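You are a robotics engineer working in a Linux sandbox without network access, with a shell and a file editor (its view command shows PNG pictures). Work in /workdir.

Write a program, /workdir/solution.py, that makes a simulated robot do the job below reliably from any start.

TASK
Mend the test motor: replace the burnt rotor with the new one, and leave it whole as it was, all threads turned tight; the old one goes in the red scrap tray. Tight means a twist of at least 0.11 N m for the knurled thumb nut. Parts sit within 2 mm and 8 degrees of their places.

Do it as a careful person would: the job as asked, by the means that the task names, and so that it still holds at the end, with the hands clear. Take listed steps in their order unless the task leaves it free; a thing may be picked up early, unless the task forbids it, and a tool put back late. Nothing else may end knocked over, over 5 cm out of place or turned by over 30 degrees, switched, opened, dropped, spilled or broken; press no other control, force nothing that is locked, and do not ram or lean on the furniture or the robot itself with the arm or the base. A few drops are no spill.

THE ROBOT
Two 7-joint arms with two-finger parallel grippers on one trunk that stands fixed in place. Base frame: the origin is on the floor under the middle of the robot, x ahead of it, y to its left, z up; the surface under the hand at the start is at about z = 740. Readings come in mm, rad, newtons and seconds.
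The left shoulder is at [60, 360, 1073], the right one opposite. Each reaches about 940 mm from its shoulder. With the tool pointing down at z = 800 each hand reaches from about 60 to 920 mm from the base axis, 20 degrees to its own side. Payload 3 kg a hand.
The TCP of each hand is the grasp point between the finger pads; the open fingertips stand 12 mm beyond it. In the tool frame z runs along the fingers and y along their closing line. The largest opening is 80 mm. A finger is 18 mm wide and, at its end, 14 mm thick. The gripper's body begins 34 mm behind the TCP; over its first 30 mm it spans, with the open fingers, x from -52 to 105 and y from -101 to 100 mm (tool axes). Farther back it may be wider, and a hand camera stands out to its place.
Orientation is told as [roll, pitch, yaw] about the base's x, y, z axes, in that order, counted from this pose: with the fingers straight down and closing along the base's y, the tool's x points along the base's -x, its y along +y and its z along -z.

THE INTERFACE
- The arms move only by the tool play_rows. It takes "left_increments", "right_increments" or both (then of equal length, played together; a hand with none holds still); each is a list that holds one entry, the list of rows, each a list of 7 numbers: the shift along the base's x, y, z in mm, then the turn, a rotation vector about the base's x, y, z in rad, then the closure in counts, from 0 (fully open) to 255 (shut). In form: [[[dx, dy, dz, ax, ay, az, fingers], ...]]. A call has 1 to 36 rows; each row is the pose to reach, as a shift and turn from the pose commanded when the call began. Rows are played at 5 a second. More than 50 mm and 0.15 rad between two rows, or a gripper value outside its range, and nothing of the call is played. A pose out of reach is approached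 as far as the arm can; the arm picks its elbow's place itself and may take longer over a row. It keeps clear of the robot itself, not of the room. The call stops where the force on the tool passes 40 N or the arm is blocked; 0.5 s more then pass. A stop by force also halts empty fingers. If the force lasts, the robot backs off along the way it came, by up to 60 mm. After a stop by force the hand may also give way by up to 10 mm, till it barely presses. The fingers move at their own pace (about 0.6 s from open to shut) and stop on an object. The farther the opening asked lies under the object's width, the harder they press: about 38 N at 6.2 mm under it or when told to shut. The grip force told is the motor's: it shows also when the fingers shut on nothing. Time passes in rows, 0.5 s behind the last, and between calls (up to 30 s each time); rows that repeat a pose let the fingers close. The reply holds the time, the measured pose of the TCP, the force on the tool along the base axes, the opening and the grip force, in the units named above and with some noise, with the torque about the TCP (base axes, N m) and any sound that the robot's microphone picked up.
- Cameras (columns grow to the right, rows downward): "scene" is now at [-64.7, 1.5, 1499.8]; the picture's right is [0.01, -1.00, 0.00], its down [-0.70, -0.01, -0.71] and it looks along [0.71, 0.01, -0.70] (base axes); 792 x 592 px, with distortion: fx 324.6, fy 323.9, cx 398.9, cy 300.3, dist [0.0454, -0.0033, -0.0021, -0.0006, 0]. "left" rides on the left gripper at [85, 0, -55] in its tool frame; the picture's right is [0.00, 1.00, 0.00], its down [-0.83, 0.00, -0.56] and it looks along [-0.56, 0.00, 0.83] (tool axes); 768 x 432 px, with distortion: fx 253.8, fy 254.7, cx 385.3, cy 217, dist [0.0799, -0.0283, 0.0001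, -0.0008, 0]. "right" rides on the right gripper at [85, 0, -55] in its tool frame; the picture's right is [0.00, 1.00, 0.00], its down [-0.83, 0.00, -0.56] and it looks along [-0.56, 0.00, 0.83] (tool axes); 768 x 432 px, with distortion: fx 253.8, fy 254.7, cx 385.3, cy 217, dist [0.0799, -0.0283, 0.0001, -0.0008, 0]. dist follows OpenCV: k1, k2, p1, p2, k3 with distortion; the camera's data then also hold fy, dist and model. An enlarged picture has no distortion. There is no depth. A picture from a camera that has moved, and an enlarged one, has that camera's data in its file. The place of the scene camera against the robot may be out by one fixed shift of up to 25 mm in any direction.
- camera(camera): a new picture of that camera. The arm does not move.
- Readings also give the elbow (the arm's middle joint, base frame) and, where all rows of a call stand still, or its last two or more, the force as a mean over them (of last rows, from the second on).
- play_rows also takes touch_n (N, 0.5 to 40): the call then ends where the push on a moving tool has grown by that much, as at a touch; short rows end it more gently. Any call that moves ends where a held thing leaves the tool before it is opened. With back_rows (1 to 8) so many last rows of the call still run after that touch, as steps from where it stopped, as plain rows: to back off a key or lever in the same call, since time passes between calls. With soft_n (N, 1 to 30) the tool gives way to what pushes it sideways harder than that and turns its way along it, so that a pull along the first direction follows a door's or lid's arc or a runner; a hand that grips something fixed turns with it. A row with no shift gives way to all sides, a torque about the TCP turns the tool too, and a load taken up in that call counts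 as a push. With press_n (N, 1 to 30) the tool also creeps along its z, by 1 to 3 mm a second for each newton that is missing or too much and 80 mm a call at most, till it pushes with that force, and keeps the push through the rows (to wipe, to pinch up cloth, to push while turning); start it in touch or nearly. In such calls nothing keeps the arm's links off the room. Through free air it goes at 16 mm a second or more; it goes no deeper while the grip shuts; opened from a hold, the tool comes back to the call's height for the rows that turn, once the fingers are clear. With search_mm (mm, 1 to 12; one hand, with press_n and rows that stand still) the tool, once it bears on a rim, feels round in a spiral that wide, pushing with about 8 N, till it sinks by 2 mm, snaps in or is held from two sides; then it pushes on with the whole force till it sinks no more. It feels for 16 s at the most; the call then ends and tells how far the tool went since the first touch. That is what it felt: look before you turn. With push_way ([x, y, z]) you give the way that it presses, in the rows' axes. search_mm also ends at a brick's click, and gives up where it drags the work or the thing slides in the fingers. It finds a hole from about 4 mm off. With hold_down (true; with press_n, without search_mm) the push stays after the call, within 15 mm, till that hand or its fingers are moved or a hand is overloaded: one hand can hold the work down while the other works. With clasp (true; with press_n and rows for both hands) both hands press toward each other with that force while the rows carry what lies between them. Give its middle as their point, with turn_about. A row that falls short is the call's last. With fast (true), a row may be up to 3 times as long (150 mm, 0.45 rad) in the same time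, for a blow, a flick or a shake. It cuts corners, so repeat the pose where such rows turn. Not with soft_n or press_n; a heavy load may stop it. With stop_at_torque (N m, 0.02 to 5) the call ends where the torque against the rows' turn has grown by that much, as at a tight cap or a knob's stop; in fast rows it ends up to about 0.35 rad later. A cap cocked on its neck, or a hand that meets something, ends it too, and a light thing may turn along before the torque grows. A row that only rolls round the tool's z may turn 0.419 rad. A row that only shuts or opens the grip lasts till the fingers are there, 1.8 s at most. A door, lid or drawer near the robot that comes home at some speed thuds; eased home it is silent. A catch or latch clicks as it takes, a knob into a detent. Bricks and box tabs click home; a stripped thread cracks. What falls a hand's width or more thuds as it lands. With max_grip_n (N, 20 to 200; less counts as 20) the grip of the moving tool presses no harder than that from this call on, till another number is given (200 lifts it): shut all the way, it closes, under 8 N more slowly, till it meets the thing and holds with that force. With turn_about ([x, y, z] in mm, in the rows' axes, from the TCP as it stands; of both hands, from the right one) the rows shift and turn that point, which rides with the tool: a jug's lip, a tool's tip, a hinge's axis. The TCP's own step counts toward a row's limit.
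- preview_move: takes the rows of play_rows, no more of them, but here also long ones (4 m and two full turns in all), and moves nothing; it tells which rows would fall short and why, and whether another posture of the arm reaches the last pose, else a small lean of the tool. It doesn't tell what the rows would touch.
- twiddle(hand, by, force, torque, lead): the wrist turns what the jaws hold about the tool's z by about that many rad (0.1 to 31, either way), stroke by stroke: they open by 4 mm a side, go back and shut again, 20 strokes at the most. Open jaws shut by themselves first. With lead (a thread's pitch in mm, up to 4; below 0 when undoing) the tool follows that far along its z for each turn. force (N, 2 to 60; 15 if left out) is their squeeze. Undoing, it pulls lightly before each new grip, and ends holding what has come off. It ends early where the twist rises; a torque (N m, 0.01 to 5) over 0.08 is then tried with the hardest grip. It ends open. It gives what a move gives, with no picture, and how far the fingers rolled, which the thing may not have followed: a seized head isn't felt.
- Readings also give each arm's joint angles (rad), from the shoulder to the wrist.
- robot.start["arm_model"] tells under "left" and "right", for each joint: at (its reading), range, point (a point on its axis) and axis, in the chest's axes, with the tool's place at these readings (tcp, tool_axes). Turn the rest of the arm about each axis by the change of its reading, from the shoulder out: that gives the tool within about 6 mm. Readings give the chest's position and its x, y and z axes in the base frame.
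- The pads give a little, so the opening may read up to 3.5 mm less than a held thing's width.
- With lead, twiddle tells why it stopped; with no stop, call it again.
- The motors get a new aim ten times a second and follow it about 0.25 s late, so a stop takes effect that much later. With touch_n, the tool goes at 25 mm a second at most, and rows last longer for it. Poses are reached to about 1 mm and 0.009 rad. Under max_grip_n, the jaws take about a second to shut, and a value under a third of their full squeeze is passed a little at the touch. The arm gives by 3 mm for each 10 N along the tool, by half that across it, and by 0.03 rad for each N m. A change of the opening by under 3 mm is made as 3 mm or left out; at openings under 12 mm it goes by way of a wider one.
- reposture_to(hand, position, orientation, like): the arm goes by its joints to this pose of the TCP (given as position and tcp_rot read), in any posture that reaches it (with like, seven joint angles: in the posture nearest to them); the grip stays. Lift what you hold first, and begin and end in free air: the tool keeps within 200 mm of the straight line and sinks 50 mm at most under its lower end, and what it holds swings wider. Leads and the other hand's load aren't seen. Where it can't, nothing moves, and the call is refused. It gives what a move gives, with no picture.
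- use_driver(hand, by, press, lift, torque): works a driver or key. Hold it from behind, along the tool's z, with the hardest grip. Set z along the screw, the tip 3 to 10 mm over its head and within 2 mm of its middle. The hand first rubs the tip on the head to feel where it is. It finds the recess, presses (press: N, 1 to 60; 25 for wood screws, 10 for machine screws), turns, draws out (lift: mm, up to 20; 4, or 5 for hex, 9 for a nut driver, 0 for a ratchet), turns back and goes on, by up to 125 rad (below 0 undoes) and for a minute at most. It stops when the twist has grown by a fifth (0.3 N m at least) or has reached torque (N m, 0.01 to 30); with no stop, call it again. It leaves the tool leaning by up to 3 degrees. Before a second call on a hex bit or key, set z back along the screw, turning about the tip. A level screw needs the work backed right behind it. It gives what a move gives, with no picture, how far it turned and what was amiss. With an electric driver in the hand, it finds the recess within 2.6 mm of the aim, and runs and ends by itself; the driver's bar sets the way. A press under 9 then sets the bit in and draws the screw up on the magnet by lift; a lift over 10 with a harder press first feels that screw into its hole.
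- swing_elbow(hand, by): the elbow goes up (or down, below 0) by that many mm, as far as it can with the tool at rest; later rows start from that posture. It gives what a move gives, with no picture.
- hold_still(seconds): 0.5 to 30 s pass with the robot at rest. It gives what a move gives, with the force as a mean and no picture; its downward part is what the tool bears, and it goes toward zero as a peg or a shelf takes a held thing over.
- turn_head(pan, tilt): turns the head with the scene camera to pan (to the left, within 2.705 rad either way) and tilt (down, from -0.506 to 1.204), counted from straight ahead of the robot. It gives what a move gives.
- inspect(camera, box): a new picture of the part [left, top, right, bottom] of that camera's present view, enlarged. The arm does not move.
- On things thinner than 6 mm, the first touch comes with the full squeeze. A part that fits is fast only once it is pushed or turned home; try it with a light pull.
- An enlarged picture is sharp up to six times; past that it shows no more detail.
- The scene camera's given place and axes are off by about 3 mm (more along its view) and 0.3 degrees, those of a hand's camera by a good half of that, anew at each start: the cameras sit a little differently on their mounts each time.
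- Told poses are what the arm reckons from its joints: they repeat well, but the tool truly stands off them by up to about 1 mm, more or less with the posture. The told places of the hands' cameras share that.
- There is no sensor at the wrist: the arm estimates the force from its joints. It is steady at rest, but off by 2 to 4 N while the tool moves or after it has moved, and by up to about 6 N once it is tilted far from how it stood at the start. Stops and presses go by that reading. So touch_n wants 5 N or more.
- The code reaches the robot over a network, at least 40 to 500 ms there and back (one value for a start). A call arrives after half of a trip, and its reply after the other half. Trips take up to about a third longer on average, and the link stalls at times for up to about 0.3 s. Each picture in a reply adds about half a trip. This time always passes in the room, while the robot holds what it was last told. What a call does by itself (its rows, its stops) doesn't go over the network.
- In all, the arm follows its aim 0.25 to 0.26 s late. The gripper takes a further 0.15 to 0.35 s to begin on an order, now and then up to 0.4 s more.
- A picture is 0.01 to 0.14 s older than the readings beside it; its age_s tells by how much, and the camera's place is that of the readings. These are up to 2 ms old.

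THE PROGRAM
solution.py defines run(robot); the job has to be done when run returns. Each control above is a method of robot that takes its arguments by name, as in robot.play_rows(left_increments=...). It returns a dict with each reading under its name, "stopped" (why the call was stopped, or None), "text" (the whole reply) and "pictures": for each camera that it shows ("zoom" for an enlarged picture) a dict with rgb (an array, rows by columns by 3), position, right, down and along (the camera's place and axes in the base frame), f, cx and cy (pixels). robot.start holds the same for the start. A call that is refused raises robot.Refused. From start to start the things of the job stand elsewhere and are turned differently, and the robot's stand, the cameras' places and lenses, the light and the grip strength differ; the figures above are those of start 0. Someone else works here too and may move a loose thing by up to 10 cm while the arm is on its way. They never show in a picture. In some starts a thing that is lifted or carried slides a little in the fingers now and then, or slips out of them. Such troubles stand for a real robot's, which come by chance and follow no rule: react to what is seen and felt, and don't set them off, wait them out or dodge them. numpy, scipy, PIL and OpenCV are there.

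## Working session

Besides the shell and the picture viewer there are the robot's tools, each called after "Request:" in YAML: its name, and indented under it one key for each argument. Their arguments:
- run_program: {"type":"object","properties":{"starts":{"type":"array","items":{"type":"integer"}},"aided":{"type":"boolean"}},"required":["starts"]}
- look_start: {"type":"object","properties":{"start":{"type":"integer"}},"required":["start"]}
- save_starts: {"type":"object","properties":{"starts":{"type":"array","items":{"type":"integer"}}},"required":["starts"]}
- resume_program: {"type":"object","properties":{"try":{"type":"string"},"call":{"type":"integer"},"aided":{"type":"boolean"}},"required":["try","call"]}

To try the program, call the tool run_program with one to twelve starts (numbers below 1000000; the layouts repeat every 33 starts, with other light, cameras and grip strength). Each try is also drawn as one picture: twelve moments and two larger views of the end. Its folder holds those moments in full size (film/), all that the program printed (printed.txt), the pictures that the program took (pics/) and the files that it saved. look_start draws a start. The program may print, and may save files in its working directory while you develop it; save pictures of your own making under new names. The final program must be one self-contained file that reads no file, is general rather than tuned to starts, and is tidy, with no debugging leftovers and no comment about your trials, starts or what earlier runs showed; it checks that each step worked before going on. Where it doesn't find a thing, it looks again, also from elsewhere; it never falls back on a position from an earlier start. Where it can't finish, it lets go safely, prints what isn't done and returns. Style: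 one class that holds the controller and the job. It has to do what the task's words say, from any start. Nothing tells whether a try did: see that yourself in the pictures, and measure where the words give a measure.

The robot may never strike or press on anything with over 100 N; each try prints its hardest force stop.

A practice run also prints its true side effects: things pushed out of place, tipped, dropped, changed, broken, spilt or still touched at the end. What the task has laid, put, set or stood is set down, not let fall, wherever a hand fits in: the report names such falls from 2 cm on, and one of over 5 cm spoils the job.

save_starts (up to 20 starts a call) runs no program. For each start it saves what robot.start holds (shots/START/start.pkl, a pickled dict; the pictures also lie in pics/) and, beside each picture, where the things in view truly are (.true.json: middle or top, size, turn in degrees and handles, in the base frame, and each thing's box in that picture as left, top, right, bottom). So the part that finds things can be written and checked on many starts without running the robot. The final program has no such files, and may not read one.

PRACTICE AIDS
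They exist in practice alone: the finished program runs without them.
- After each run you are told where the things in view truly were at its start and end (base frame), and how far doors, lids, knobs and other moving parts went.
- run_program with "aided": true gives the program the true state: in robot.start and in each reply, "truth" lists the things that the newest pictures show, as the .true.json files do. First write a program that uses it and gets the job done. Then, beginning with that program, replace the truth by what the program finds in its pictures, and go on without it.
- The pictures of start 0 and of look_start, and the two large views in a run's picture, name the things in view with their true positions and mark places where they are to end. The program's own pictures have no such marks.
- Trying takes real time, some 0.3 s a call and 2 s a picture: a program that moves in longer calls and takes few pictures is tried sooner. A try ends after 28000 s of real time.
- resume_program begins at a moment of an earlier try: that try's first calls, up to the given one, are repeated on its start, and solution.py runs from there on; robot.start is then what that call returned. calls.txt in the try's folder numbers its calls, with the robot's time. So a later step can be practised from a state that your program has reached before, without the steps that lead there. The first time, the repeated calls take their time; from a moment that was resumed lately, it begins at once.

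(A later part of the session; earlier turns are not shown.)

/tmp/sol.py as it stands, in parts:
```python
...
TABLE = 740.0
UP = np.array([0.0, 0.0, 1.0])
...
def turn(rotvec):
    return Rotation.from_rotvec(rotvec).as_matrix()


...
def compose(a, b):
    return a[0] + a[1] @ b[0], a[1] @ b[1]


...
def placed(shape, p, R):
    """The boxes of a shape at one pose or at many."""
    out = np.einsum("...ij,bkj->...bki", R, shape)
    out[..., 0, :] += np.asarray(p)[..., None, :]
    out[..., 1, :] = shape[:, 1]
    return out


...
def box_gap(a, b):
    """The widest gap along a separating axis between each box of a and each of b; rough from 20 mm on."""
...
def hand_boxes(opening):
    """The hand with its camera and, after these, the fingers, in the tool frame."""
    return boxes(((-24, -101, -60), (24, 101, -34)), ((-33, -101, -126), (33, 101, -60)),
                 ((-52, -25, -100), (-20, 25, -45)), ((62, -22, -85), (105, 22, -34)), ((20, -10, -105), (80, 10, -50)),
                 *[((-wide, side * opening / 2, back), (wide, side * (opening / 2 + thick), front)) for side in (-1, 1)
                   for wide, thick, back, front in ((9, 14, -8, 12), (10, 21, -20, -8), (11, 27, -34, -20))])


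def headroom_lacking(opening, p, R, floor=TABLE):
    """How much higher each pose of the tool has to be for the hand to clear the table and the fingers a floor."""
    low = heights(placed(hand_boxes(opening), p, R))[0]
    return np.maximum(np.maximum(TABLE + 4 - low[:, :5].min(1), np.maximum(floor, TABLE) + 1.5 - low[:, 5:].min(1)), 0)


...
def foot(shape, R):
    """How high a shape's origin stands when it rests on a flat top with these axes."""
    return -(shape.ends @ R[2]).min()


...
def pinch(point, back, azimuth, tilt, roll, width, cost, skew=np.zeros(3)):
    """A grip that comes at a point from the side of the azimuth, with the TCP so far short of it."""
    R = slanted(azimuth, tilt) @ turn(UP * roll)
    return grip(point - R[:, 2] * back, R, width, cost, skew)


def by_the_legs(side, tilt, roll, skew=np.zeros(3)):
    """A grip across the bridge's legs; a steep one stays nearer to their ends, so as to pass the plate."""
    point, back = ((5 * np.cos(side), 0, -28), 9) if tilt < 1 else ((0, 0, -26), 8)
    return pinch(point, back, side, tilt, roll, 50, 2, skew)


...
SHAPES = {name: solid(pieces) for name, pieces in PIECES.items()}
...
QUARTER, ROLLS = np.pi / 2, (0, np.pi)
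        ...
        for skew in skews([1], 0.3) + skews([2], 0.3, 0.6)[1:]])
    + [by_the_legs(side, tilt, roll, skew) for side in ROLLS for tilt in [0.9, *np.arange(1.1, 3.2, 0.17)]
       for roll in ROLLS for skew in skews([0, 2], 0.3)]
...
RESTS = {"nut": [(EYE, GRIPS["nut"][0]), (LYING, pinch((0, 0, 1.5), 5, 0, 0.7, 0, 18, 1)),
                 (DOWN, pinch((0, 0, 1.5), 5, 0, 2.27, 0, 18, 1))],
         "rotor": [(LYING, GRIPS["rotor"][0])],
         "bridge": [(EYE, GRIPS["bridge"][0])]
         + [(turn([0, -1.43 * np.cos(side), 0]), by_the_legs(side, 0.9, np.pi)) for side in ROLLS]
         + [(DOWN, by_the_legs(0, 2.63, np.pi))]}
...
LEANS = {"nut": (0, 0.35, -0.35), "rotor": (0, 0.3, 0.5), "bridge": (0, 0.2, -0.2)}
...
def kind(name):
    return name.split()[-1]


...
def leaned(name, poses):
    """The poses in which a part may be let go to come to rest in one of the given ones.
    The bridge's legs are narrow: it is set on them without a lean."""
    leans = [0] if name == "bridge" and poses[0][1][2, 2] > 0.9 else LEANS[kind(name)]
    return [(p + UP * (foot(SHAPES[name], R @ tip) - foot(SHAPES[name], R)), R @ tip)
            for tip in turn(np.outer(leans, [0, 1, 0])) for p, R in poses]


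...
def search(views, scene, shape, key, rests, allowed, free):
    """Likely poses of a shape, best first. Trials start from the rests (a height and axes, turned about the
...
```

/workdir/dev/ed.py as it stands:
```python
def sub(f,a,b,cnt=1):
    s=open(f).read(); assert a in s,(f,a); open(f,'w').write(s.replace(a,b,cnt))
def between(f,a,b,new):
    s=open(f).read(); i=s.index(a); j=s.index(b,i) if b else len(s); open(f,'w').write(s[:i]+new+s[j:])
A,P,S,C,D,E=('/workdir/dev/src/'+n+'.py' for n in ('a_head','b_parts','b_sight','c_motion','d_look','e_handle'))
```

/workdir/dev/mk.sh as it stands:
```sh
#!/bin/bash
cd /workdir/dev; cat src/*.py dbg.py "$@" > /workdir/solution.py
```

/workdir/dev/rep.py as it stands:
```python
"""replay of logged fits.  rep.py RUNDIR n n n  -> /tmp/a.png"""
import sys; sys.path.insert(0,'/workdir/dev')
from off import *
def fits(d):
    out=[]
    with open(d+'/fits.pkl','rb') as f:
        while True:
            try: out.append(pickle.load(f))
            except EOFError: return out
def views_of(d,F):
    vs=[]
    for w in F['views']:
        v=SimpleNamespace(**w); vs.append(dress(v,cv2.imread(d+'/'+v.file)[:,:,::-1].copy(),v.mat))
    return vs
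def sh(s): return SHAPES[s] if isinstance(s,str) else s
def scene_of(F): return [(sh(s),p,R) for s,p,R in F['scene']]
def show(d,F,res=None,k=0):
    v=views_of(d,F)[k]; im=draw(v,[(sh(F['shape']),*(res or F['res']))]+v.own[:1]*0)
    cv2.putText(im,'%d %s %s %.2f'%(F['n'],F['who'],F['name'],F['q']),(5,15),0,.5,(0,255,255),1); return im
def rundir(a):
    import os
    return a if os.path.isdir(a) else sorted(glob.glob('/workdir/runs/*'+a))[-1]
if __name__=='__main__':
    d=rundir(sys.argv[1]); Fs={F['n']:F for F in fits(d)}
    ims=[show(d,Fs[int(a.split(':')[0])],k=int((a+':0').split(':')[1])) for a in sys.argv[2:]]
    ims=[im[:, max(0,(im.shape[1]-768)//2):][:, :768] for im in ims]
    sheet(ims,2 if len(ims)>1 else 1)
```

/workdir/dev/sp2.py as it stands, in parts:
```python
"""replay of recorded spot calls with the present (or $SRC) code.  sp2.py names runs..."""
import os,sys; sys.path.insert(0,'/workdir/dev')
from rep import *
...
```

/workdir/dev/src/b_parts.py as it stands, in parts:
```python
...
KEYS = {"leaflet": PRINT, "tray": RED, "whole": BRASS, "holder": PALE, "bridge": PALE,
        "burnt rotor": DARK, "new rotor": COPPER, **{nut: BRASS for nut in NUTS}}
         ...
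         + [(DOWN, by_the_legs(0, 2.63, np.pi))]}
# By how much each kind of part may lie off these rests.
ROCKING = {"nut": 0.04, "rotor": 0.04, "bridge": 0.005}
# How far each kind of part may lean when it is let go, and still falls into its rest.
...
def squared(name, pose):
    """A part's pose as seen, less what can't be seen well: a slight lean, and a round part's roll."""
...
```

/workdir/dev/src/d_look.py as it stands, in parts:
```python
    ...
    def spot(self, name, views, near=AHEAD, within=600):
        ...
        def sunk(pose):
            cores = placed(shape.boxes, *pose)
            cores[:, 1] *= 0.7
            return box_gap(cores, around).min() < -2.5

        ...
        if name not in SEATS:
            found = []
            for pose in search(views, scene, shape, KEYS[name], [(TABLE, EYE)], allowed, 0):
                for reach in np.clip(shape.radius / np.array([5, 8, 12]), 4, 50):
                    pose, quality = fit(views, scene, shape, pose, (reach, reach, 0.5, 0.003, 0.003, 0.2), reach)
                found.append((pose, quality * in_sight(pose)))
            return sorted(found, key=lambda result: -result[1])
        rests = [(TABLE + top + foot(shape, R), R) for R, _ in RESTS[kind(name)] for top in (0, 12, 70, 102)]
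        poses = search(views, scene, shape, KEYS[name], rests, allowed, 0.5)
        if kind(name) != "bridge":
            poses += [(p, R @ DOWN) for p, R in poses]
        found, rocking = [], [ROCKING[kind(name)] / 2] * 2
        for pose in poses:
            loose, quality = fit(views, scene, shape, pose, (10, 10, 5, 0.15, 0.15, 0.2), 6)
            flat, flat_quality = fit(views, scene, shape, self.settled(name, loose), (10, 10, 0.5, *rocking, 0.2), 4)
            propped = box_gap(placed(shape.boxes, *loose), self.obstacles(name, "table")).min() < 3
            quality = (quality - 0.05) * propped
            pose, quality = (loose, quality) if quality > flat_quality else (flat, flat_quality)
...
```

```bash
cd /workdir/dev; cat > /tmp/e1.py <<'EOF'
import sys; sys.path.insert(0,'/workdir/dev')
from ed import *
sub(P, '''[0.9, *np.arange(1.1, 3.2, 0.17)]''', '''[0.97, *np.arange(1.27, 3.2, 0.17)]''')
sub(P, '''by_the_legs(side, 0.9, np.pi)''', '''by_the_legs(side, 0.97, np.pi)''')
sub(P, '''    """A grip across the bridge's legs; a steep one stays nearer to their ends, so as to pass the plate."""
    point, back = ((5 * np.cos(side), 0, -28), 9) if tilt < 1 else ((0, 0, -26), 8)
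    return pinch(point, back, side, tilt, roll, 50, 2, skew)
''', '''    """A grip across the bridge's legs; a steep one stays farther out, so as to pass the plate."""
    return pinch((4.5 * np.cos(side), 0, -27) if tilt < 1 else (0, 0, -26), 8, side, tilt, roll, 50, 2, skew)
''')
sub(P, '''    The bridge's legs are narrow: it is set on them without a lean."""
    leans = [0] if name == "bridge" and poses[0][1][2, 2] > 0.9 else LEANS[kind(name)]
''', '''    The bridge may lean less on its narrow legs than on its side."""
    leans = np.multiply(LEANS[kind(name)], 0.6 if name == "bridge" and poses[0][1][2, 2] > 0.9 else 1)
''')
EOF
python3 /tmp/e1.py; cat src/*.py > /tmp/sol.py; cd /tmp; OMP_NUM_THREADS=1 python3 -c "
from sol import *
for side in ROLLS:
  g=by_the_legs(side,0.97,np.pi)
  print(box_gap(placed(hand_boxes(54),*g.shut),SHAPES['bridge'].boxes).min(1).round(1))
  for rest,_ in RESTS['bridge']:
    for pose in leaned('bridge',[(UP*(TABLE+foot(SHAPES['bridge'],rest)),rest)]):
      t=compose(pose,g.pose)
      if t[1][2,2]<0: print(rest[2].round(1),t[1][2,2].round(2), headroom_lacking(62,t[0][None],t[1][None]).round(1))
"; cd /workdir/dev; cat dbg.py; cat sp2.py; cat mkres.py
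```

```text
[20.6 29.9 47.5 44.8 22.2  2.   1.4  9.4  2.   1.4  9.4]
[0. 0. 1.] -0.57 [11.9]
[0. 0. 1.] -0.46 [20.2]
[0. 0. 1.] -0.66 [4.4]
[1.  0.  0.1] -0.9 [0.]
[1.  0.  0.1] -0.97 [0.]
[1.  0.  0.1] -0.79 [17.1]
[20.6 29.9 47.5 44.8 22.2  2.   1.4  9.4  2.   1.4  9.4]
[0. 0. 1.] -0.57 [11.9]
[0. 0. 1.] -0.66 [4.4]
[0. 0. 1.] -0.46 [20.2]
[-1.   0.   0.1] -0.9 [0.]
[-1.   0.   0.1] -0.79 [17.1]
[-1.   0.   0.1] -0.97 [0.]


# ======== DEBUG WRAPPER (not part of the final program) ========
import pickle, time, inspect as _insp
np.set_printoptions(precision=2, suppress=True, linewidth=200)
_LOG = open('log.txt', 'w', buffering=1)
_S = SimpleNamespace(t=0.0, truth={}, nfit=0, ncall=0, npic=0, rgb=None)
def log(*a): print(*a, file=_LOG)
class _Rob:
    def __init__(s, robot): s.r = robot; s.start = robot.start; s.Refused = robot.Refused
    def __getattr__(s, control):
        def f(**k):
            try: l = getattr(s.r, control)(**k)
            except s.r.Refused as e: log('  REFUSED', control, e); raise
            _S.ncall += 1
            if control in ('camera', 'inspect'):
                _S.npic += 1; _S.truth = [t for t in l.get('truth', []) if 'centre' in t]
                _S.rgb = list(l['pictures'].values())[0]['rgb']
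                return l
            _S.t = l['t']
            with open('log.pkl', 'ab') as g: pickle.dump((_S.ncall, control, k, {a: b for a, b in l.items() if a != 'pictures'}), g)
            h = k.get('hand') or ('left' if 'left_increments' in k else 'right')
            ex = [x[:170] for x in l['text'].split('\n') if not x.startswith(('left_', 'right_', 't:', 'chest', 'head', 'stops so far')) and 'joints allow' not in x]
            who = [fr.function for fr in _insp.stack(0)[2:8] if fr.function not in ('rows', 'play', 'move', 'attempt', 'mend', 'run', 'f', '<module>')][:2]
            n = len(k[h + '_increments'][0]) if h + '_increments' in k else control
            log('  #%d %.1f %s %s %s' % (_S.ncall, l['t'], '<'.join(who), h[0], n), l[h + '_position'], l[h + '_tcp_rot'], 'F', l[h + '_wrist_force'], 'w', l[h + '_gripper_width'], l[h + '_gripper_force'], 'q2', l[h + '_joint angles'][2], 'q6', l[h + '_joint angles'][6], ex or '')
            return l
        return f
_fit = fit
def _who(): return next(f.function for f in _insp.stack(0)[2:] if f.function[0] != '<' and f.function != 'best_fit')
_TN = {'whole': 'motor frame', 'motor': 'motor frame', 'tray': 'red scrap tray', 'holder': 'rotor holder', 'bridge': 'bearing bridge', 'left nut': 'knurled thumb nut', 'right nut': 'knurled thumb nut'}
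_TC = {'rotor': 6.1, 'bridge': -14.5, 'nut': 0, 'motor': 58, 'whole': 58, 'tray': 20, 'holder': 8}
def fit(views, scene, shape, pose, spread, reach=4.0, axes=EYE):
    res, q = _fit(views, scene, shape, pose, spread, reach, axes)
    name = next((n for n in SHAPES if SHAPES[n] is shape), 'motor' if shape.radius > 60 else 'pads')
    if name == 'pads': return res, q
    _S.nfit += 1
    c = res[0] + res[1][:, 2] * _TC.get(kind(name), 0)
    T = [t for t in _S.truth if t['name'] == _TN.get(name, name)]
    T = min(T, key=lambda t: np.linalg.norm(t['centre'] - c)) if T else None
    log('  fit%d %s %s q %.2f' % (_S.nfit, _who(), name, q), 'at', res[0].round(1), 'z', res[1][:, 2], 'moved', (res[0] - pose[0]).round(1), rotvec(res[1] @ pose[1].T).round(3),
        *(('ERR', (c - T['centre']).round(1), 'tilt', T.get('tilt')) if T else ()))
    def lite(sc): return [(next((n for n in SHAPES if SHAPES[n] is s), s), p, R) for s, p, R in sc]
    vs = [{**{k: v for k, v in vars(w).items() if k not in ('rgb', 'shares')}} for w in views]
    with open('fits.pkl', 'ab') as g:
        pickle.dump(dict(n=_S.nfit, name=name, who=_who(), views=vs, scene=lite(scene), shape=lite([(shape, 0, 0)])[0][0], pose=pose, spread=spread, reach=reach, axes=axes, res=res, q=q, truth=T, t=_S.t), g)
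    return res, q
class Dbg(MotorRepair):
    def picture(self, hand, point=None, size=0.0):
        v = super().picture(hand, point, size)
        v.file = 'v%03d.png' % _S.npic; v.mat = self.cameras[hand].mat; v.hand = hand
        cv2.imwrite(v.file, _S.rgb[:, :, ::-1]); log('  #%d pic %s' % (_S.ncall, v.file))
        return v
    def attempt(self, action, *a):
        if action.__name__ not in ('tidy_up', 'rise'): log('== %.1f' % _S.t, action.__name__, *a, 'cpu %.0f' % time.process_time())
        try:
            action(*a); return True
        except (RuntimeError, self.robot.Refused) as fault:
            print('Trouble at %.0f:' % _S.t, fault); log('!! TROUBLE', fault); return False
    def stroke(self, hand, name, angle):
        t = super().stroke(hand, name, angle); log('  twist %.2f after %.1f sum %.1f' % (t, angle, self.turned[name])); return t
    def calibrate(self, hand):
        super().calibrate(hand); c = self.cameras[hand]; log('  mount', hand, c.mount[0] - c.told[0])
    def pick(self, hand, name, grip):
        log(' pick', hand, name, 'cost %.1f' % grip.cost, grip.pose[0], grip.pose[1][:, 2]); return super().pick(hand, name, grip)
def run(robot):
    try: Dbg(_Rob(robot)).mend()
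    finally: print('sim t', _S.t, 'calls', _S.ncall, 'pics', _S.npic, 'cpu %.0f' % time.process_time())
def _skew(self, hand, name):
    a = MotorRepair.skew(self, hand, name); log('  skew %.1f' % np.degrees(a), 'true', [t['yaw'] for t in _S.truth if 'stator' in t['name']]); return a
Dbg.skew = _skew
"""replay of recorded spot calls with the present (or $SRC) code.  sp2.py names runs..."""
import os,sys; sys.path.insert(0,'/workdir/dev')
from rep import *
import off
from mf import err
if 'SRC' in os.environ: exec(''.join(open(f).read() for f in sorted(glob.glob(os.environ['SRC']+'/*.py'))))
TC={'rotor':6.1,'bridge':-14.5,'nut':0,'whole':58,'tray':20,'holder':8}
want=sys.argv[1].split(',')
for d in sorted(sum((glob.glob('/workdir/runs/'+a) for a in sys.argv[2:]),[])):
    seen={}; prev=None
    for F in fits(d):
        if F['who']=='spot' and kind(F['name']) in want: seen.setdefault((F['name'],tuple(w['file'] for w in F['views'])),[]).append(F)
    for (name,files),Fs in seen.items():
        F=Fs[0]; J=MotorRepair.__new__(MotorRepair); J.things={s:(p,R) for s,p,R in F['scene'] if isinstance(s,str) and s in SHAPES}
        vs=views_of(d,F); close=name in SEATS and vs[0].focal[0]>300 or name in SEATS and int(files[0][1:4])>int(files[-1][1:4])
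        near=(np.mean([f['pose'][0] for f in Fs if np.linalg.norm(f['pose'][0]-F['pose'][0])<60],0),SHAPES[name].radius+20) if close else ()
        r=J.spot(name,vs,*near); T=F['truth']
        def e(x): return np.linalg.norm(x[0][0]+x[0][1][:,2]*TC.get(kind(name),0)-T['centre']) if T else -1
        good=[x[1] for x in r if 0<=e(x)<6]; bad=[x[1] for x in r if not 0<=e(x)<6]
        print(d[-12:],F['n'],name,'close' if close else 'far','tilt',T and T.get('tilt'),'good %.2f bad %.2f'%(max(good,default=0),max(bad,default=0)),'e %.1f'%(e(r[0]) if r else -1),flush=True)
"""mkres.py RUN fitno 'python code using j' : solution.py that goes on from that moment; prints the call to resume at"""
exec(open('/workdir/dev/st.py').read())
import base64,subprocess
run,n,code=_a[1],int(_a[2]),_a[3]
d=glob.glob('/workdir/runs/*'+run)[-1]; j=load(run,n); recs=[r for r in items(d+'/fits.pkl')]
rec=next(r for r in recs if r['n']==n)
cams={}
import json
for h in HANDS:
    c=j.cameras[h]; v=[w for r in recs for w in r['views'] if w['hand']==h]
    full=next(w for w in v if len(w['dist'])>2 and w['size'][0]==768 and abs(w['dist'][0])>0)
    lens={k:full[k] for k in('place','axes','focal','middle','dist','size')}
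    w=v[-1]; mount=compose(inverse(w['tool']),(w['place'],w['axes'].T))
    cams[h]=dict(lens=lens,told=c.told,mount=mount,mat=w['mat'])
call=[x for x in items(d+'/log.pkl') if x[3]['t']<=rec['t']][-1]
S=dict(things=j.things,cams=cams,arms=j.arms,opening=j.opening)
def plain(x):
    if isinstance(x,np.ndarray): return ('A',x.tolist())
    if isinstance(x,dict): return {k:plain(v) for k,v in x.items()}
    if isinstance(x,(tuple,list)): return [plain(v) for v in x]
    return x.item() if isinstance(x,np.generic) else x
open('/tmp/res.py','w').write('''
def _un(x):
    if isinstance(x,tuple): return np.array(x[1])
    if isinstance(x,dict): return {k:_un(v) for k,v in x.items()}
    return tuple(_un(v) for v in x) if isinstance(x,list) else x
_ST=_un(%r)
class Res(Dbg):
    def arm_model(self,h): return _ST['arms'][h]
    def camera_model(self,h): c=dict(_ST['cams'][h]); c['lens']=SimpleNamespace(**c['lens']); return SimpleNamespace(**c)
def run(robot):
    j=Res(_Rob(robot)); j.things=dict(_ST['things']); j.missing={}; j.opening=dict(_ST['opening']); j.laid={'burnt rotor'}
    def step(f,*a):
        for _ in range(6):
            if j.attempt(j.tidy_up) and j.attempt(f,*a): return print('done',f.__name__,*a)
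    %s
'''%(plain(S),code))
subprocess.run(['./mk.sh','/tmp/res.py']); print('resume',d.split('/')[-1],'call',call[0])
```

```bash
cd /workdir/dev; export OMP_NUM_THREADS=1; (timeout 560 python3 sp2.py rotor,nut '03[4-7]_*' > /tmp/new_rn.txt 2>&1 &) ; SRC=bak/src_037 timeout 560 python3 sp2.py rotor,nut '03[4-7]_*' > /tmp/old_rn.txt 2>&1; sleep 5; wc -l /tmp/new_rn.txt /tmp/old_rn.txt; paste <(cut -d' ' -f1-20 /tmp/old_rn.txt) <(sed 's/.*good/good/' /tmp/new_rn.txt) | awk '{ok=($(NF-4)>0.45 && $(NF-2)<$(NF-4)-0.1); if(!ok) print}' | head -70
```

```text
  154 /tmp/new_rn.txt
  160 /tmp/old_rn.txt
  314 total
035_start127 117 burnt rotor close tilt 90 good 0.44 bad 0.28 e 1.2	good 0.44 bad 0.28 e 1.2
035_start129 120 burnt rotor close tilt 90 good 0.38 bad 0.22 e 2.0	good 0.38 bad 0.22 e 2.0
035_start129 157 burnt rotor close tilt 90 good 0.41 bad 0.24 e 2.4	good 0.41 bad 0.24 e 2.4
037_start144 34 new rotor far tilt 90 good 0.45 bad 0.31 e 3.4	good 0.45 bad 0.31 e 3.4
037_start146 34 new rotor far tilt 82 good 0.57 bad 0.48 e 5.1	good 0.19 bad 0.20 e 95.0
037_start149 278 new rotor far tilt 42 good 0.00 bad 0.30 e 58.0	good 0.00 bad 0.30 e 58.0
037_start149 299 new rotor close tilt 42 good 0.00 bad 0.15 e 58.1	good 0.00 bad 0.15 e 58.1
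037_start149 320 new rotor far tilt 42 good 0.00 bad 0.22 e 58.4	good 0.00 bad 0.22 e 58.4
037_start149 341 new rotor close tilt 42 good 0.00 bad 0.24 e 58.8	good 0.00 bad 0.24 e 58.8
037_start149 362 new rotor far tilt 42 good 0.00 bad 0.24 e 58.4	good 0.00 bad 0.24 e 58.4
037_start149 383 new rotor close tilt 42 good 0.00 bad 0.18 e 59.4	good 0.00 bad 0.18 e 59.4
037_start149 404 new rotor far tilt 42 good 0.00 bad 0.19 e 57.8	good 0.00 bad 0.19 e 57.8
037_start149 425 new rotor close tilt 42 good 0.00 bad 0.24 e 61.4	good 0.00 bad 0.24 e 61.4
037_start149 446 new rotor far tilt 42 good 0.00 bad 0.35 e 26.5	good 0.00 bad 0.26 e 39.9
037_start149 467 new rotor close tilt 42 good 0.00 bad 0.34 e 65.4	good 0.00 bad 0.34 e 65.4
037_start149 488 new rotor far tilt 42 good 0.00 bad 0.30 e 62.3	good 0.00 bad 0.26 e 58.9
037_start149 509 new rotor close tilt 42 good 0.00 bad 0.29 e 59.2	good 0.00 bad 0.29 e 59.2
037_start149 530 new rotor far tilt 42 good 0.00 bad 0.32 e 67.7	good 0.00 bad 0.27 e 58.7
037_start149 551 new rotor close tilt 42 good 0.00 bad 0.18 e 58.7	good 0.00 bad 0.18 e 58.7
037_start149 572 new rotor far tilt 42 good 0.00 bad 0.31 e 62.0	good 0.00 bad 0.24 e 57.5
037_start149 593 new rotor close tilt 42 good 0.00 bad 0.25 e 58.7	good 0.00 bad 0.25 e 58.7
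037_start149 614 new rotor far tilt 42 good 0.00 bad 0.37 e 57.8	good 0.00 bad 0.37 e 57.8
037_start154 428 new rotor far tilt 90 good 0.70 bad 0.60 e 2.1	
```

```bash
cd /workdir/runs; for d in 037_*; do echo "$d: $(tail -n 3 $d/printed.txt | tr '\n' '|' | cut -c1-260)"; done; cd /workdir/dev; grep -n "TROUBLE\|^==" ../runs/037_start149/log.txt | cut -c1-160 | head -40; grep "fit\(3[0-9]\|4[0-9]\) " ../runs/037_start146/log.txt | cut -c1-200 | head -20
```

```text
037_start140: Trouble at 322: the new rotor has slipped from the fingers|The motor is mended.|sim t 763.1 calls 321 pics 44 cpu 51|
037_start144: Trouble at 282: the new rotor is not where it was|The motor is mended.|sim t 735.0 calls 332 pics 44 cpu 50|
037_start145: The motor is mended.|sim t 679.7 calls 320 pics 41 cpu 43|
037_start146: The motor is mended.|sim t 739.5 calls 317 pics 41 cpu 43|
037_start147: Trouble at 995: the bridge is not where it was|Not done: put on the bridge, straighten the stator, tighten the left nut, tighten the right nut|sim t 1002.9 calls 381 pics 88 cpu 276|
037_start148: Trouble at 573: the right nut has slipped from the fingers|The motor is mended.|sim t 767.6 calls 341 pics 45 cpu 49|
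037_start149: Trouble at 528: the bridge has slipped from the fingers|The motor is mended.|sim t 925.5 calls 432 pics 71 cpu 123|
037_start150: The motor is mended.|sim t 731.0 calls 332 pics 40 cpu 39|
037_start151: The motor is mended.|sim t 737.4 calls 317 pics 41 cpu 44|
037_start152: Trouble at 668: the right nut has slipped from the fingers|The motor is mended.|sim t 918.2 calls 406 pics 62 cpu 112|
037_start153: Trouble at 246: the right nut has slipped from the fingers|The motor is mended.|sim t 806.1 calls 321 pics 41 cpu 47|
037_start154: Trouble at 561: the new rotor lies where no hand can take it|Not done: put in the new rotor, put on the bridge, straighten the stator, tighten the left nut, tighten the right nut|sim t 586.0 calls 190 pics 44 cpu 164|
87:== 21.4 unscrew left nut cpu 13
157:== 117.8 unscrew right nut cpu 15
230:== 220.3 clear_away bridge cpu 17
271:== 241.5 scrap burnt rotor cpu 20
317:== 267.8 install new rotor cpu 23
340:!! TROUBLE the new rotor could not be gripped
384:== 296.1 install new rotor cpu 33
458:!! TROUBLE the new rotor has slipped from the fingers
880:== 459.3 install new rotor cpu 97
993:== 516.8 install bridge cpu 103
1015:!! TROUBLE the bridge has slipped from the fingers
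1045:== 542.1 install bridge cpu 112
1106:== 571.5 straighten stator cpu 115
1120:== 573.6 screw_on left nut cpu 116
1246:== 715.9 screw_on right nut cpu 119
1416:== 915.0 withdraw right cpu 123
1420:== 924.4 withdraw left cpu 123
  fit30 spot holder q 0.88 at [ 717.7 -149.4  739.9] z [-0. -0.  1.] moved [-0.1 -0.  -0. ] [ 0. -0. -0.] ERR [-2.3  0.6 -0.1] tilt 0
  fit31 spot holder q 0.38 at [ 721.9 -155.   740. ] z [ 0. -0.  1.] moved [ 3.7 -7.4 -0. ] [0.   0.   0.06] ERR [ 1.9 -5.  -0. ] tilt 0
  fit32 spot holder q 0.44 at [ 722.4 -155.   739.9] z [ 0. -0.  1.] moved [ 0.5  0.  -0. ] [ 0.   -0.    0.01] ERR [ 2.4 -5.  -0.1] tilt 0
  fit33 spot holder q 0.44 at [ 722.4 -155.   739.9] z [-0. -0.  1.] moved [ 0. -0. -0.] [ 0. -0.  0.] ERR [ 2.4 -5.  -0.1] tilt 0
  fit34 spot new rotor q 0.62 at [794.4  84.4 751.5] z [-0.98  0.04  0.22] moved [ 0.4 -0.7  1. ] [-0.   -0.15  0.03] ERR [ 2.5  1.6 -4.2] tilt 82
  fit35 spot new rotor q 0.48 at [796.4  83.5 754.1] z [-1.    0.09  0.  ] moved [ 2.  -0.9  0. ] [ 0.    0.   -0.05] ERR [ 4.3  1.  -2.9] tilt 82
  fit36 spot new rotor q 0.44 at [755.1  75.2 739.5] z [0.9  0.37 0.24] moved [-3.  -1.1  0.1] [-0.   -0.02  0.07] ERR [-25.4  -5.5 -16. ] tilt 82
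  fit37 spot new rotor q 0.30 at [755.1  74.1 754.1] z [ 0.92  0.4  -0.  ] moved [ 0.  -1.1  0. ] [0.   0.   0.02] ERR [-25.3  -6.4  -2.9] tilt 82
  fit38 spot new rotor q 0.35 at [745.8  66.2 764.4] z [ 0.68  0.73 -0.02] moved [-1.9 -1.2 -0.2] [ 0.01 -0.01 -0.02] ERR [-36.  -12.4   7.3] tilt 82
  fit39 spot new rotor q 0.36 at [746.2  66.2 762.1] z [0.7  0.72 0.  ] moved [0.4 0.1 0. ] [ 0.   -0.   -0.02] ERR [-35.5 -12.4   5.1] tilt 82
  fit40 spot new rotor q 0.30 at [728.2  26.4 823.8] z [-0.09  1.    0.05] moved [-0.1 -0.3 -0.1] [ 0.01  0.   -0.03] ERR [-58.3 -50.5  67.1] tilt 82
  fit41 spot new rotor q 0.37 at [724.5  20.8 830.2] z [-0.04  1.    0.  ] moved [-3.7 -5.6 -0. ] [ 0.    0.   -0.04] ERR [-61.7 -56.1  73.2] tilt 82
  fit42 spot new rotor q 0.23 at [755.2  66.9 744.6] z [-0.56 -0.83 -0.05] moved [-2.1 -0.4 -0.4] [ 0.01 -0.   -0.01] ERR [-34.2 -21.2 -12.7] tilt 82
  fit43 spot new rotor q 0.21 at [749.8  67.  762.1] z [-0.55 -0.83 -0.  ] moved [-5.4  0.1 -0. ] [ 0.   -0.    0.01] ERR [-39.5 -21.    5.1] tilt 82
  fit44 spot new rotor q 0.53 at [793.4  84.4 751.6] z [ 0.96 -0.03 -0.27] moved [-0.6 -0.7  1.1] [ 0.   -0.1   0.04] ERR [13.3  1.2 -7.1] tilt 82
  fit45 spot new rotor q 0.34 at [796.1  83.7 754.1] z [ 1.   -0.06 -0.  ] moved [ 2.7 -0.7  0. ] [ 0.    0.   -0.03] ERR [16.2  0.3 -2.9] tilt 82
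  fit46 spot new rotor q 0.24 at [756.5  75.6 739.1] z [-0.93 -0.3  -0.23] moved [-1.6 -0.7 -0.3] [ 0.   -0.   -0.01] ERR [-35.2  -9.2 -19.2] tilt 82
  fit47 spot new rotor q 0.22 at [756.2  75.8 754.1] z [-0.95 -0.32 -0.  ] moved [-0.2  0.2 -0. ] [ 0.   -0.    0.01] ERR [-35.5  -9.2  -2.9] tilt 82
  fit48 spot new rotor q 0.26 at [746.6  67.1 764.5] z [-0.65 -0.76  0.03] moved [-1.  -0.2 -0.2] [-0.    0.01  0.03] ERR [-43.3 -20.5   7.7] tilt 82
  fit49 spot new rotor q 0.21 at [747.4  67.3 762.1] z [-0.64 -0.77 -0.  ] moved [0.8 0.2 0. ] [ 0.   -0.    0.01] ERR [-42.5 -20.4   5.1] tilt 82
```

```bash
cd /workdir/dev; export OMP_NUM_THREADS=1; python3 - <<'EOF'
from ed import *
sub(D,"            cores = placed(shape.boxes, *pose)\n","            cores = placed(shape.boxes, *squared(name, pose))\n")
EOF
sed -n 440,470p ../runs/037_start149/log.txt | cut -c1-200 | grep -v '^  fit'; sed -n 850,900p ../runs/037_start149/log.txt | cut -c1-200 | awk '!/^  fit/ || $6>0.4 || $7>0.4'; python3 rep.py 037_start149 299 467
```

```text
  #147 330.6 pick<pick r 1 [689.5, -478.4, 781.4] [0.19, 0.798, -0.92] F [-1.4, -0.3, -1.7] w 25.8 0.1 q2 -0.188 q6 0.361 
  #148 332.6 feel<pick r 7 [681.6, -458.0, 759.9] [0.188, 0.799, -0.92] F [-1.1, 0.5, 0.3] w 25.8 0.0 q2 -0.208 q6 0.333 
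  #149 333.7 jaws<shut r 1 [681.6, -458.4, 759.7] [0.188, 0.799, -0.92] F [-0.9, 0.4, 0.3] w 12.8 37.0 q2 -0.208 q6 0.333 
  #150 335.1 pick<pick r 4 [681.4, -458.1, 789.0] [0.188, 0.798, -0.92] F [-0.7, 0.8, -3.8] w 12.8 37.3 q2 -0.211 q6 0.347 
  #151 339.9 travel<approach r 21 [708.2, -228.2, 951.0] [0.63, -0.466, 0.653] F [-1.7, 0.0, -1.3] w 12.8 37.2 q2 0.106 q6 -1.223 
  #152 341.1 travel<approach r 7 [713.4, -180.6, 951.7] [0.4, -0.677, 1.04] F [-2.5, 1.0, -0.4] w 0.0 29.0 q2 0.183 q6 -1.56 ['heard: thud', 'stopped in row 3 (right hand): the held thing left the too
!! TROUBLE the new rotor has slipped from the fingers
  #153 342.2 jaws<tidy_up r 1 [713.1, -180.4, 951.7] [0.401, -0.677, 1.039] F [-2.4, 0.9, -0.5] w 30.0 0.1 q2 0.183 q6 -1.559 
  #154 345.7 travel<lookout r 14 [665.1, -109.8, 940.2] [-0.004, 0.351, 2.096] F [0.2, -0.4, 1.2] w 30.0 0.0 q2 -0.044 q6 -1.363 
  #155 pic v027.png
  #156 350.6 travel<lookout r 21 [691.5, -275.9, 939.3] [0.244, 0.326, -0.494] F [-1.4, 1.3, 0.9] w 30.0 0.1 q2 -0.262 q6 0.278 
  #157 353.0 travel<lookout r 9 [701.0, -342.2, 940.5] [0.01, 0.7, -1.567] F [-0.9, 2.4, -0.2] w 30.0 0.0 q2 -0.312 q6 0.927 
  #158 pic v028.png
  fit629 spot new rotor q 0.31 at [ 733.7 -155.6  770.3] z [0.99 0.11 0.  ] moved [ 2.9 -2.4  0. ] [-0.   -0.    0.07] ERR [38.8 17.1 -6.7] tilt 42
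  fit630 spot new rotor q 0.23 at [ 699.6 -184.   826. ] z [ 0.87  0.46 -0.19] moved [5.1 2.1 1.3] [-0.01  0.02 -0.02] ERR [ 3.8 -9.2 47.9] tilt 42
  fit631 spot new rotor q 0.19 at [ 699.3 -183.   754.1] z [0.87 0.5  0.  ] moved [-0.3  1.   0. ] [ 0.   -0.    0.03] ERR [  3.6  -8.  -22.9] tilt 42
  fit632 spot new rotor q 0.25 at [ 683.6 -169.9  817.8] z [-0.35 -0.94 -0.05] moved [ 0.3 -1.2 -0.8] [-0.06  0.02  0.03] ERR [-19.6  -3.7  40.5] tilt 42
  fit633 spot new rotor q 0.15 at [ 681.6 -171.5  762.2] z [-0.36 -0.93  0.  ] moved [-1.9 -1.5 -0. ] [-0.    0.   -0.01] ERR [-21.6  -5.2 -14.8] tilt 42
  fit634 spot new rotor q 0.37 at [ 718.9 -122.   794. ] z [-0.01 -0.01  1.  ] moved [-0.1 -0.1 -1.4] [ 0.01 -0.01 -0.  ] ERR [17.8 49.9 23.1] tilt 42
  #193 456.1 travel<lookout r swing_elbow [628.7, 226.5, 940.2] [0.0, 0.351, 3.141] F [-1.1, 0.6, 0.8] w 30.0 0.1 q2 0.178 q6 -2.065 ['right hand out of reach, approached as far as the arm can: row 1'
  #194 459.3 travel<lookout r 12 [666.1, -139.5, 918.7] [0.0, 0.354, 2.094] F [-0.4, 0.1, 1.2] w 30.0 0.0 q2 -0.15 q6 -1.403 
  #195 pic v045.png
  fit635 spot new rotor q 0.61 at [ 697.4 -176.1  772.9] z [0.34 0.58 0.74] moved [6.3 1.4 0.3] [ 0.24 -0.19  0.06] ERR [-1.5 -0.6  0.5] tilt 42
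  fit636 spot new rotor q 0.23 at [ 696.8 -175.5  762.3] z [ 0.52  0.85 -0.  ] moved [-0.6  0.6  0. ] [-0.    0.   -0.02] ERR [ -1.    1.7 -14.7] tilt 42
  fit637 spot new rotor q 0.21 at [ 708.4 -143.7  774.9] z [-0.2  -0.9   0.38] moved [-0.7 -2.3 -1.6] [-0.09  0.03  0.02] ERR [ 6.2 22.8  0.2] tilt 42
  fit638 spot new rotor q 0.20 at [ 708.1 -144.   770.3] z [-0.2  -0.98  0.  ] moved [-0.3 -0.3 -0. ] [-0.    0.    0.02] ERR [ 5.9 22.  -6.7] tilt 42
  fit639 spot new rotor q 0.23 at [ 722.5 -136.3  771.6] z [-0.46 -0.88  0.14] moved [-1.6 -1.3  0.9] [ 0.02 -0.02  0.06] ERR [18.7 30.3 -4.5] tilt 42
  fit640 spot new rotor q 0.20 at [ 722.7 -136.4  786.2] z [-0.45 -0.89 -0.  ] moved [ 0.1 -0.  -0. ] [ 0.   -0.    0.01] ERR [18.9 30.2  9.2] tilt 42
  fit641 spot new rotor q 0.23 at [ 725.4 -147.2  807.2] z [-0.68 -0.67 -0.29] moved [1.1 0.1 0.2] [-0.    0.   -0.02] ERR [20.2 20.7 28.5] tilt 42
  fit642 spot new rotor q 0.24 at [ 724.9 -145.9  786.3] z [-0.72 -0.7   0.  ] moved [-0.5  1.3 -0. ] [-0.    0.   -0.01] ERR [19.5 21.8  9.3] tilt 42
  fit643 spot new rotor q 0.17 at [ 711.6 -140.7  817.1] z [-0.28 -0.96 -0.05] moved [ 1.8  1.  -1.4] [ 0.09 -0.03 -0.03] ERR [ 9.  25.5 39.8] tilt 42
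  fit644 spot new rotor q 0.22 at [ 712.9 -140.   824.3] z [-0.31 -0.95 -0.  ] moved [ 1.3  0.7 -0. ] [ 0.   -0.   -0.04] ERR [10.  26.2 47.3] tilt 42
  fit645 spot new rotor q 0.48 at [ 697.5 -176.   773.3] z [-0.35 -0.58 -0.74] moved [6.4 1.5 0.7] [ 0.24 -0.18  0.05] ERR [-5.7 -7.5 -8.2] tilt 42
  fit646 spot new rotor q 0.19 at [ 697.3 -174.8  762.3] z [-0.49 -0.87  0.  ] moved [-0.1  1.1  0. ] [0.   0.   0.04] ERR [ -6.6  -8.2 -14.7] tilt 42
  fit647 spot new rotor q 0.19 at [ 708.3 -141.5  774.4] z [ 0.22  0.93 -0.31] moved [-0.8 -0.1 -2.1] [-0.01  0.    0.01] ERR [ 8.7 36.1 -4.4] tilt 42
  fit648 spot new rotor q 0.16 at [ 709.2 -142.9  770.3] z [ 0.27  0.96 -0.  ] moved [ 0.9 -1.4  0. ] [-0.    0.   -0.04] ERR [ 9.9 34.9 -6.7] tilt 42
  fit649 spot new rotor q 0.17 at [ 725.  -132.3  772.8] z [ 0.44  0.9  -0.03] moved [0.9 2.7 2. ] [ 0.12 -0.06  0.09] ERR [26.7 45.1 -4.4] tilt 42
  fit650 spot new rotor q 0.24 at [ 724.6 -133.   786.2] z [ 0.45  0.89 -0.  ] moved [-0.4 -0.7 -0. ] [-0.    0.   -0.01] ERR [26.3 44.4  9.2] tilt 42
  fit651 spot new rotor q 0.20 at [ 725.7 -146.9  804.9] z [0.71 0.62 0.33] moved [ 1.4  0.4 -2.1] [ 0.03 -0.02 -0.08] ERR [29.  28.9 29.9] tilt 42
  fit652 spot new rotor q 0.19 at [ 725.9 -147.2  786.3] z [0.77 0.64 0.  ] moved [ 0.2 -0.4  0. ] [-0.   -0.   -0.02] ERR [29.6 28.7  9.3] tilt 42
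  fit653 spot new rotor q 0.17 at [ 709.4 -140.7  816.5] z [ 0.25  0.97 -0.02] moved [-0.4  1.  -2. ] [ 0.01 -0.01 -0.  ] ERR [10.  37.2 39.3] tilt 42
  fit654 spot new rotor q 0.16 at [ 710.5 -142.3  824.3] z [0.27 0.96 0.  ] moved [ 1.1 -1.6  0. ] [ 0.   -0.   -0.02] ERR [11.2 35.6 47.3] tilt 42
  fit655 spot new rotor q 0.22 at [ 719.4 -123.2  796.5] z [-0.04 -0.04  1.  ] moved [ 0.4 -1.3  1. ] [ 0.04 -0.04 -0.  ] ERR [18.2 48.5 25.6] tilt 42
== 459.3 install new rotor cpu 97
 pick right new rotor cost 1.5 [0. 0. 0.] [-0.97  0.   -0.25]
  #196 467.4 travel<approach r 16 [683.4, -199.8, 815.6] [-0.002, -0.588, 1.038] F [-1.5, 1.0, 1.3] w 40.0 0.1 q2 0.288 q6 -1.864 
  #197 pic v046.png
  fit656 look new rotor q 0.70 at [ 696.5 -176.3  772.7] z [0.34 0.59 0.73] moved [-0.9 -0.2 -0.3] [-0.01  0.01  0.02] ERR [-2.5 -0.7  0.2] tilt 42
  fit657 look new rotor q 0.30 at [ 701.8 -178.   772.5] z [0.38 0.54 0.75] moved [-4.7 -1.9 -0.5] [ 0.01 -0.   -0.07] ERR [ 3.1 -2.7  0. ] tilt 42
  fit658 look new rotor q 0.18 at [ 709.5 -168.6  772.2] z [0.25 0.62 0.74] moved [-3.5 -1.6 -0.7] [-0.01 -0.01  0.14] ERR [10.1  7.2 -0.2] tilt 42
  fit659 look new rotor q 0.71 at [ 697.1 -175.4  772.5] z [0.33 0.58 0.74] moved [-4.9 -7.1 -0.5] [-0.    0.    0.01] ERR [-1.9  0.2 -0. ] tilt 42
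  fit660 look new rotor q 0.18 at [ 694.6 -164.5  772. ] z [0.37 0.55 0.75] moved [-2.8 -6.5 -0.9] [ 0.01 -0.   -0.06] ERR [-4.1 10.9 -0.4] tilt 42
  fit661 look new rotor q 0.71 at [ 696.8 -175.9  772.6] z [0.34 0.59 0.74] moved [ 3.9 -7.6 -0.3] [-0.01  0.01  0.02] ERR [-2.2 -0.3  0.1] tilt 42
  fit662 look new rotor q 0.16 at [ 680.3 -165.2  773. ] z [0.31 0.59 0.74] moved [-1.4  1.8  0.1] [-0.   -0.    0.05] ERR [-18.8  10.4   0.5] tilt 42
  fit663 look new rotor q 0.35 at [ 693.7 -175.7  773. ] z [0.33 0.59 0.74] moved [5.4 0.5 0. ] [-0.01  0.01  0.03] ERR [-5.3 -0.1  0.4] tilt 42
  fit664 look new rotor q 0.20 at [ 686.4 -184.9  773.1] z [0.27 0.62 0.74] moved [4.7 0.3 0.2] [-0.01 -0.    0.11] ERR [-12.9  -9.1   0.6] tilt 42
  fit665 look new rotor q 0.69 at [ 696.1 -176.9  772.8] z [0.34 0.59 0.73] moved [ 3.2  7.  -0.1] [-0.01  0.01  0.02] ERR [-2.8 -1.3  0.3] tilt 42
  fit666 look new rotor q 0.16 at [ 700.9 -186.1  773.6] z [0.33 0.6  0.73] moved [3.5 8.2 0.7] [-0.02  0.01  0.03] ERR [  1.9 -10.4   1.1] tilt 42
  fit667 look new rotor q 0.29 at [ 700.9 -179.7  773. ] z [0.38 0.55 0.74] moved [-1.   4.2  0.1] [-0.    0.   -0.07] ERR [ 2.2 -4.4  0.5] tilt 42
  fit668 look new rotor q 0.14 at [ 716.6 -182.3  773.3] z [0.33 0.59 0.74] moved [3.5 2.9 0.3] [-0.01  0.    0.03] ERR [17.6 -6.7  0.8] tilt 42
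  #198 469.3 pick<pick r 1 [688.2, -190.7, 798.1] [0.0, -0.576, 1.051] F [-1.5, 0.1, 0.6] w 40.0 0.0 q2 0.283 q6 -1.854 
  #199 471.2 feel<pick r 7 [696.0, -176.4, 772.7] [0.0, -0.576, 1.051] F [-1.1, -1.1, 1.8] w 40.0 0.1 q2 0.293 q6 -1.859 
  #200 472.6 jaws<shut r 1 [696.1, -176.5, 772.7] [0.0, -0.576, 1.049] F [-1.0, -1.0, 1.9] w 28.0 37.4 q2 0.293 q6 -1.859 
  #201 474.0 pick<pick r 4 [695.7, -176.0, 803.1] [0.0, -0.576, 1.05] F [-1.8, -0.9, -2.3] w 28.0 37.3 q2 0.271 q6 -1.794 
```

View /tmp/a.png

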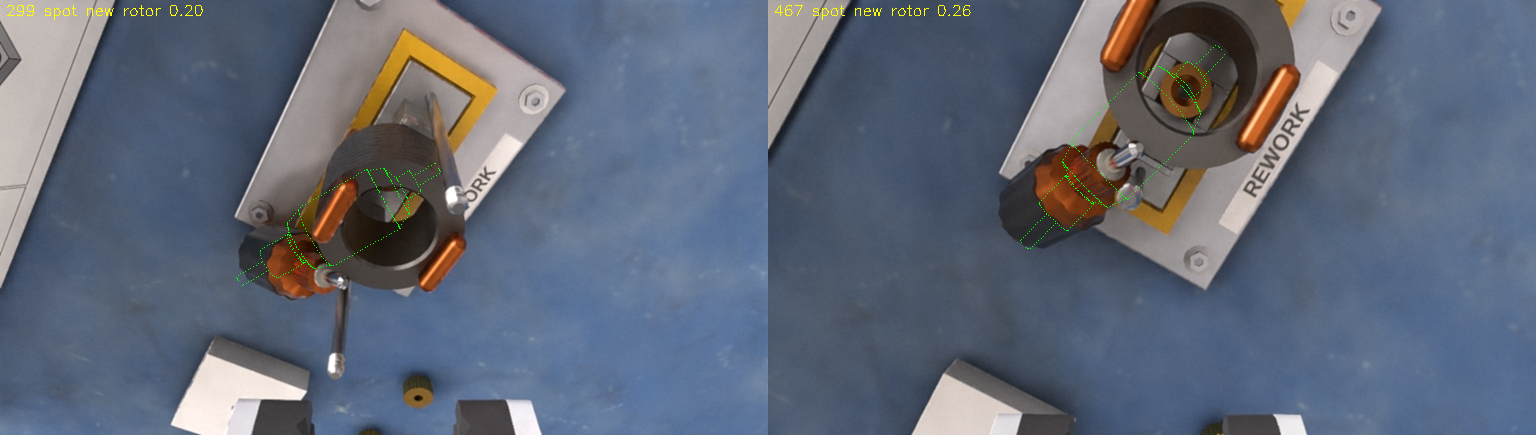

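```bash
cd /workdir/dev; export OMP_NUM_THREADS=1; python3 - <<'EOF'
from ed import *
sub(D,"""        poses = search(views, scene, shape, KEYS[name], rests, allowed, 0.5)
""","""        if kind(name) == "rotor":
            rests += [(TABLE + foot(shape, R), R) for R in PROPPED]
        poses = search(views, scene, shape, KEYS[name], rests, allowed, 0.5)
""")
sub(P,"""# By how much each kind of part may lie off these rests.
""","""# A rotor that has fallen may also stand propped against something.
PROPPED = turn([[0, -0.8, 0], [0, -2.35, 0]])
# By how much each kind of part may lie off its rests.
""")
EOF
(timeout 570 python3 sp2.py rotor '037_*' > /tmp/n1.txt 2>&1 &) ;  timeout 570 python3 sp2.py rotor '03[4-6]_*' > /tmp/n2.txt 2>&1; sleep 20; cat /tmp/n1.txt /tmp/n2.txt | wc -l;  cat /tmp/n1.txt /tmp/n2.txt | awk '{ok=($(NF-4)>0.45 && $(NF-2)<$(NF-4)-0.1); if(!ok || /149/) print}' | head -70
```

```text
146
037_start144 34 new rotor far tilt 90 good 0.45 bad 0.31 e 3.4
037_start149 37 new rotor far tilt 90 good 0.68 bad 0.46 e 0.9
037_start149 58 new rotor close tilt 90 good 0.62 bad 0.39 e 0.3
037_start149 193 new rotor far tilt 90 good 0.72 bad 0.49 e 1.7
037_start149 214 new rotor close tilt 90 good 0.66 bad 0.46 e 1.4
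037_start149 278 new rotor far tilt 42 good 0.65 bad 0.51 e 1.7
037_start149 299 new rotor close tilt 42 good 0.57 bad 0.44 e 1.0
037_start149 320 new rotor far tilt 42 good 0.63 bad 0.51 e 1.0
037_start149 341 new rotor close tilt 42 good 0.58 bad 0.45 e 0.9
037_start149 362 new rotor far tilt 42 good 0.60 bad 0.49 e 1.3
037_start149 383 new rotor close tilt 42 good 0.54 bad 0.41 e 1.1
037_start149 404 new rotor far tilt 42 good 0.56 bad 0.19 e 3.1
037_start149 425 new rotor close tilt 42 good 0.57 bad 0.42 e 1.7
037_start149 446 new rotor far tilt 42 good 0.09 bad 0.24 e 58.7
037_start149 467 new rotor close tilt 42 good 0.51 bad 0.42 e 1.6
037_start149 488 new rotor far tilt 42 good 0.17 bad 0.26 e 58.9
037_start149 509 new rotor close tilt 42 good 0.55 bad 0.29 e 2.7
037_start149 530 new rotor far tilt 42 good 0.00 bad 0.27 e 9.1
037_start149 551 new rotor close tilt 42 good 0.62 bad 0.49 e 3.0
037_start149 572 new rotor far tilt 42 good 0.57 bad 0.47 e 2.0
037_start149 593 new rotor close tilt 42 good 0.60 bad 0.45 e 1.8
037_start149 614 new rotor far tilt 42 good 0.59 bad 0.42 e 3.0
037_start149 635 new rotor close tilt 42 good 0.56 bad 0.45 e 1.6
035_start124 113 burnt rotor close tilt 90 good 0.46 bad 0.36 e 1.1
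035_start127 117 burnt rotor close tilt 90 good 0.44 bad 0.28 e 1.2
035_start129 120 burnt rotor close tilt 90 good 0.38 bad 0.22 e 2.0
035_start129 157 burnt rotor close tilt 90 good 0.41 bad 0.24 e 2.4
```

```bash
cd /workdir/dev; export OMP_NUM_THREADS=1; (timeout 570 python3 sp2.py whole,tray,holder,leaflet '037_*' '036_*' > /tmp/n1.txt 2>&1 &) ;  timeout 570 python3 fake.py > /tmp/f1.txt 2>&1; cat /tmp/n1.txt | wc -l;  awk '{ok=($(NF-4)>0.45 && $(NF-2)<$(NF-4)-0.1); if(!ok && $3!="leaflet") print}' /tmp/n1.txt | head -30; grep leaflet /tmp/n1.txt | awk '{print $(NF-4), $(NF-2)}' | tr '\n' ';'; grep -c OK /tmp/f1.txt; grep -v "OK\|^==\|mended" /tmp/f1.txt | head -20
```

```text
96
0.00 0.85;0.00 1.00;0.00 0.94;0.00 0.99;0.00 1.00;0.00 0.85;0.00 1.00;0.00 0.83;0.00 0.93;0.00 1.00;0.00 0.99;0.00 0.83;0.00 0.93;0.00 0.75;0.00 0.99;0.00 0.90;0.00 0.99;0.00 1.00;0.00 0.85;0.00 0.83;0.00 0.77;0.00 0.96;0.00 0.83;0.00 1.00;33
   !! touch right holder -1.4 [ 757.8 -126.9  761.6] holding new rotor
   reposture right
```

```bash
cd /workdir/dev; cp -r src bak/src_038; ./mk.sh; awk 'length>120' src/*.py | head; python3 -c "import ast;ast.parse(open('/workdir/solution.py').read())"
```

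```text
(no output)
```

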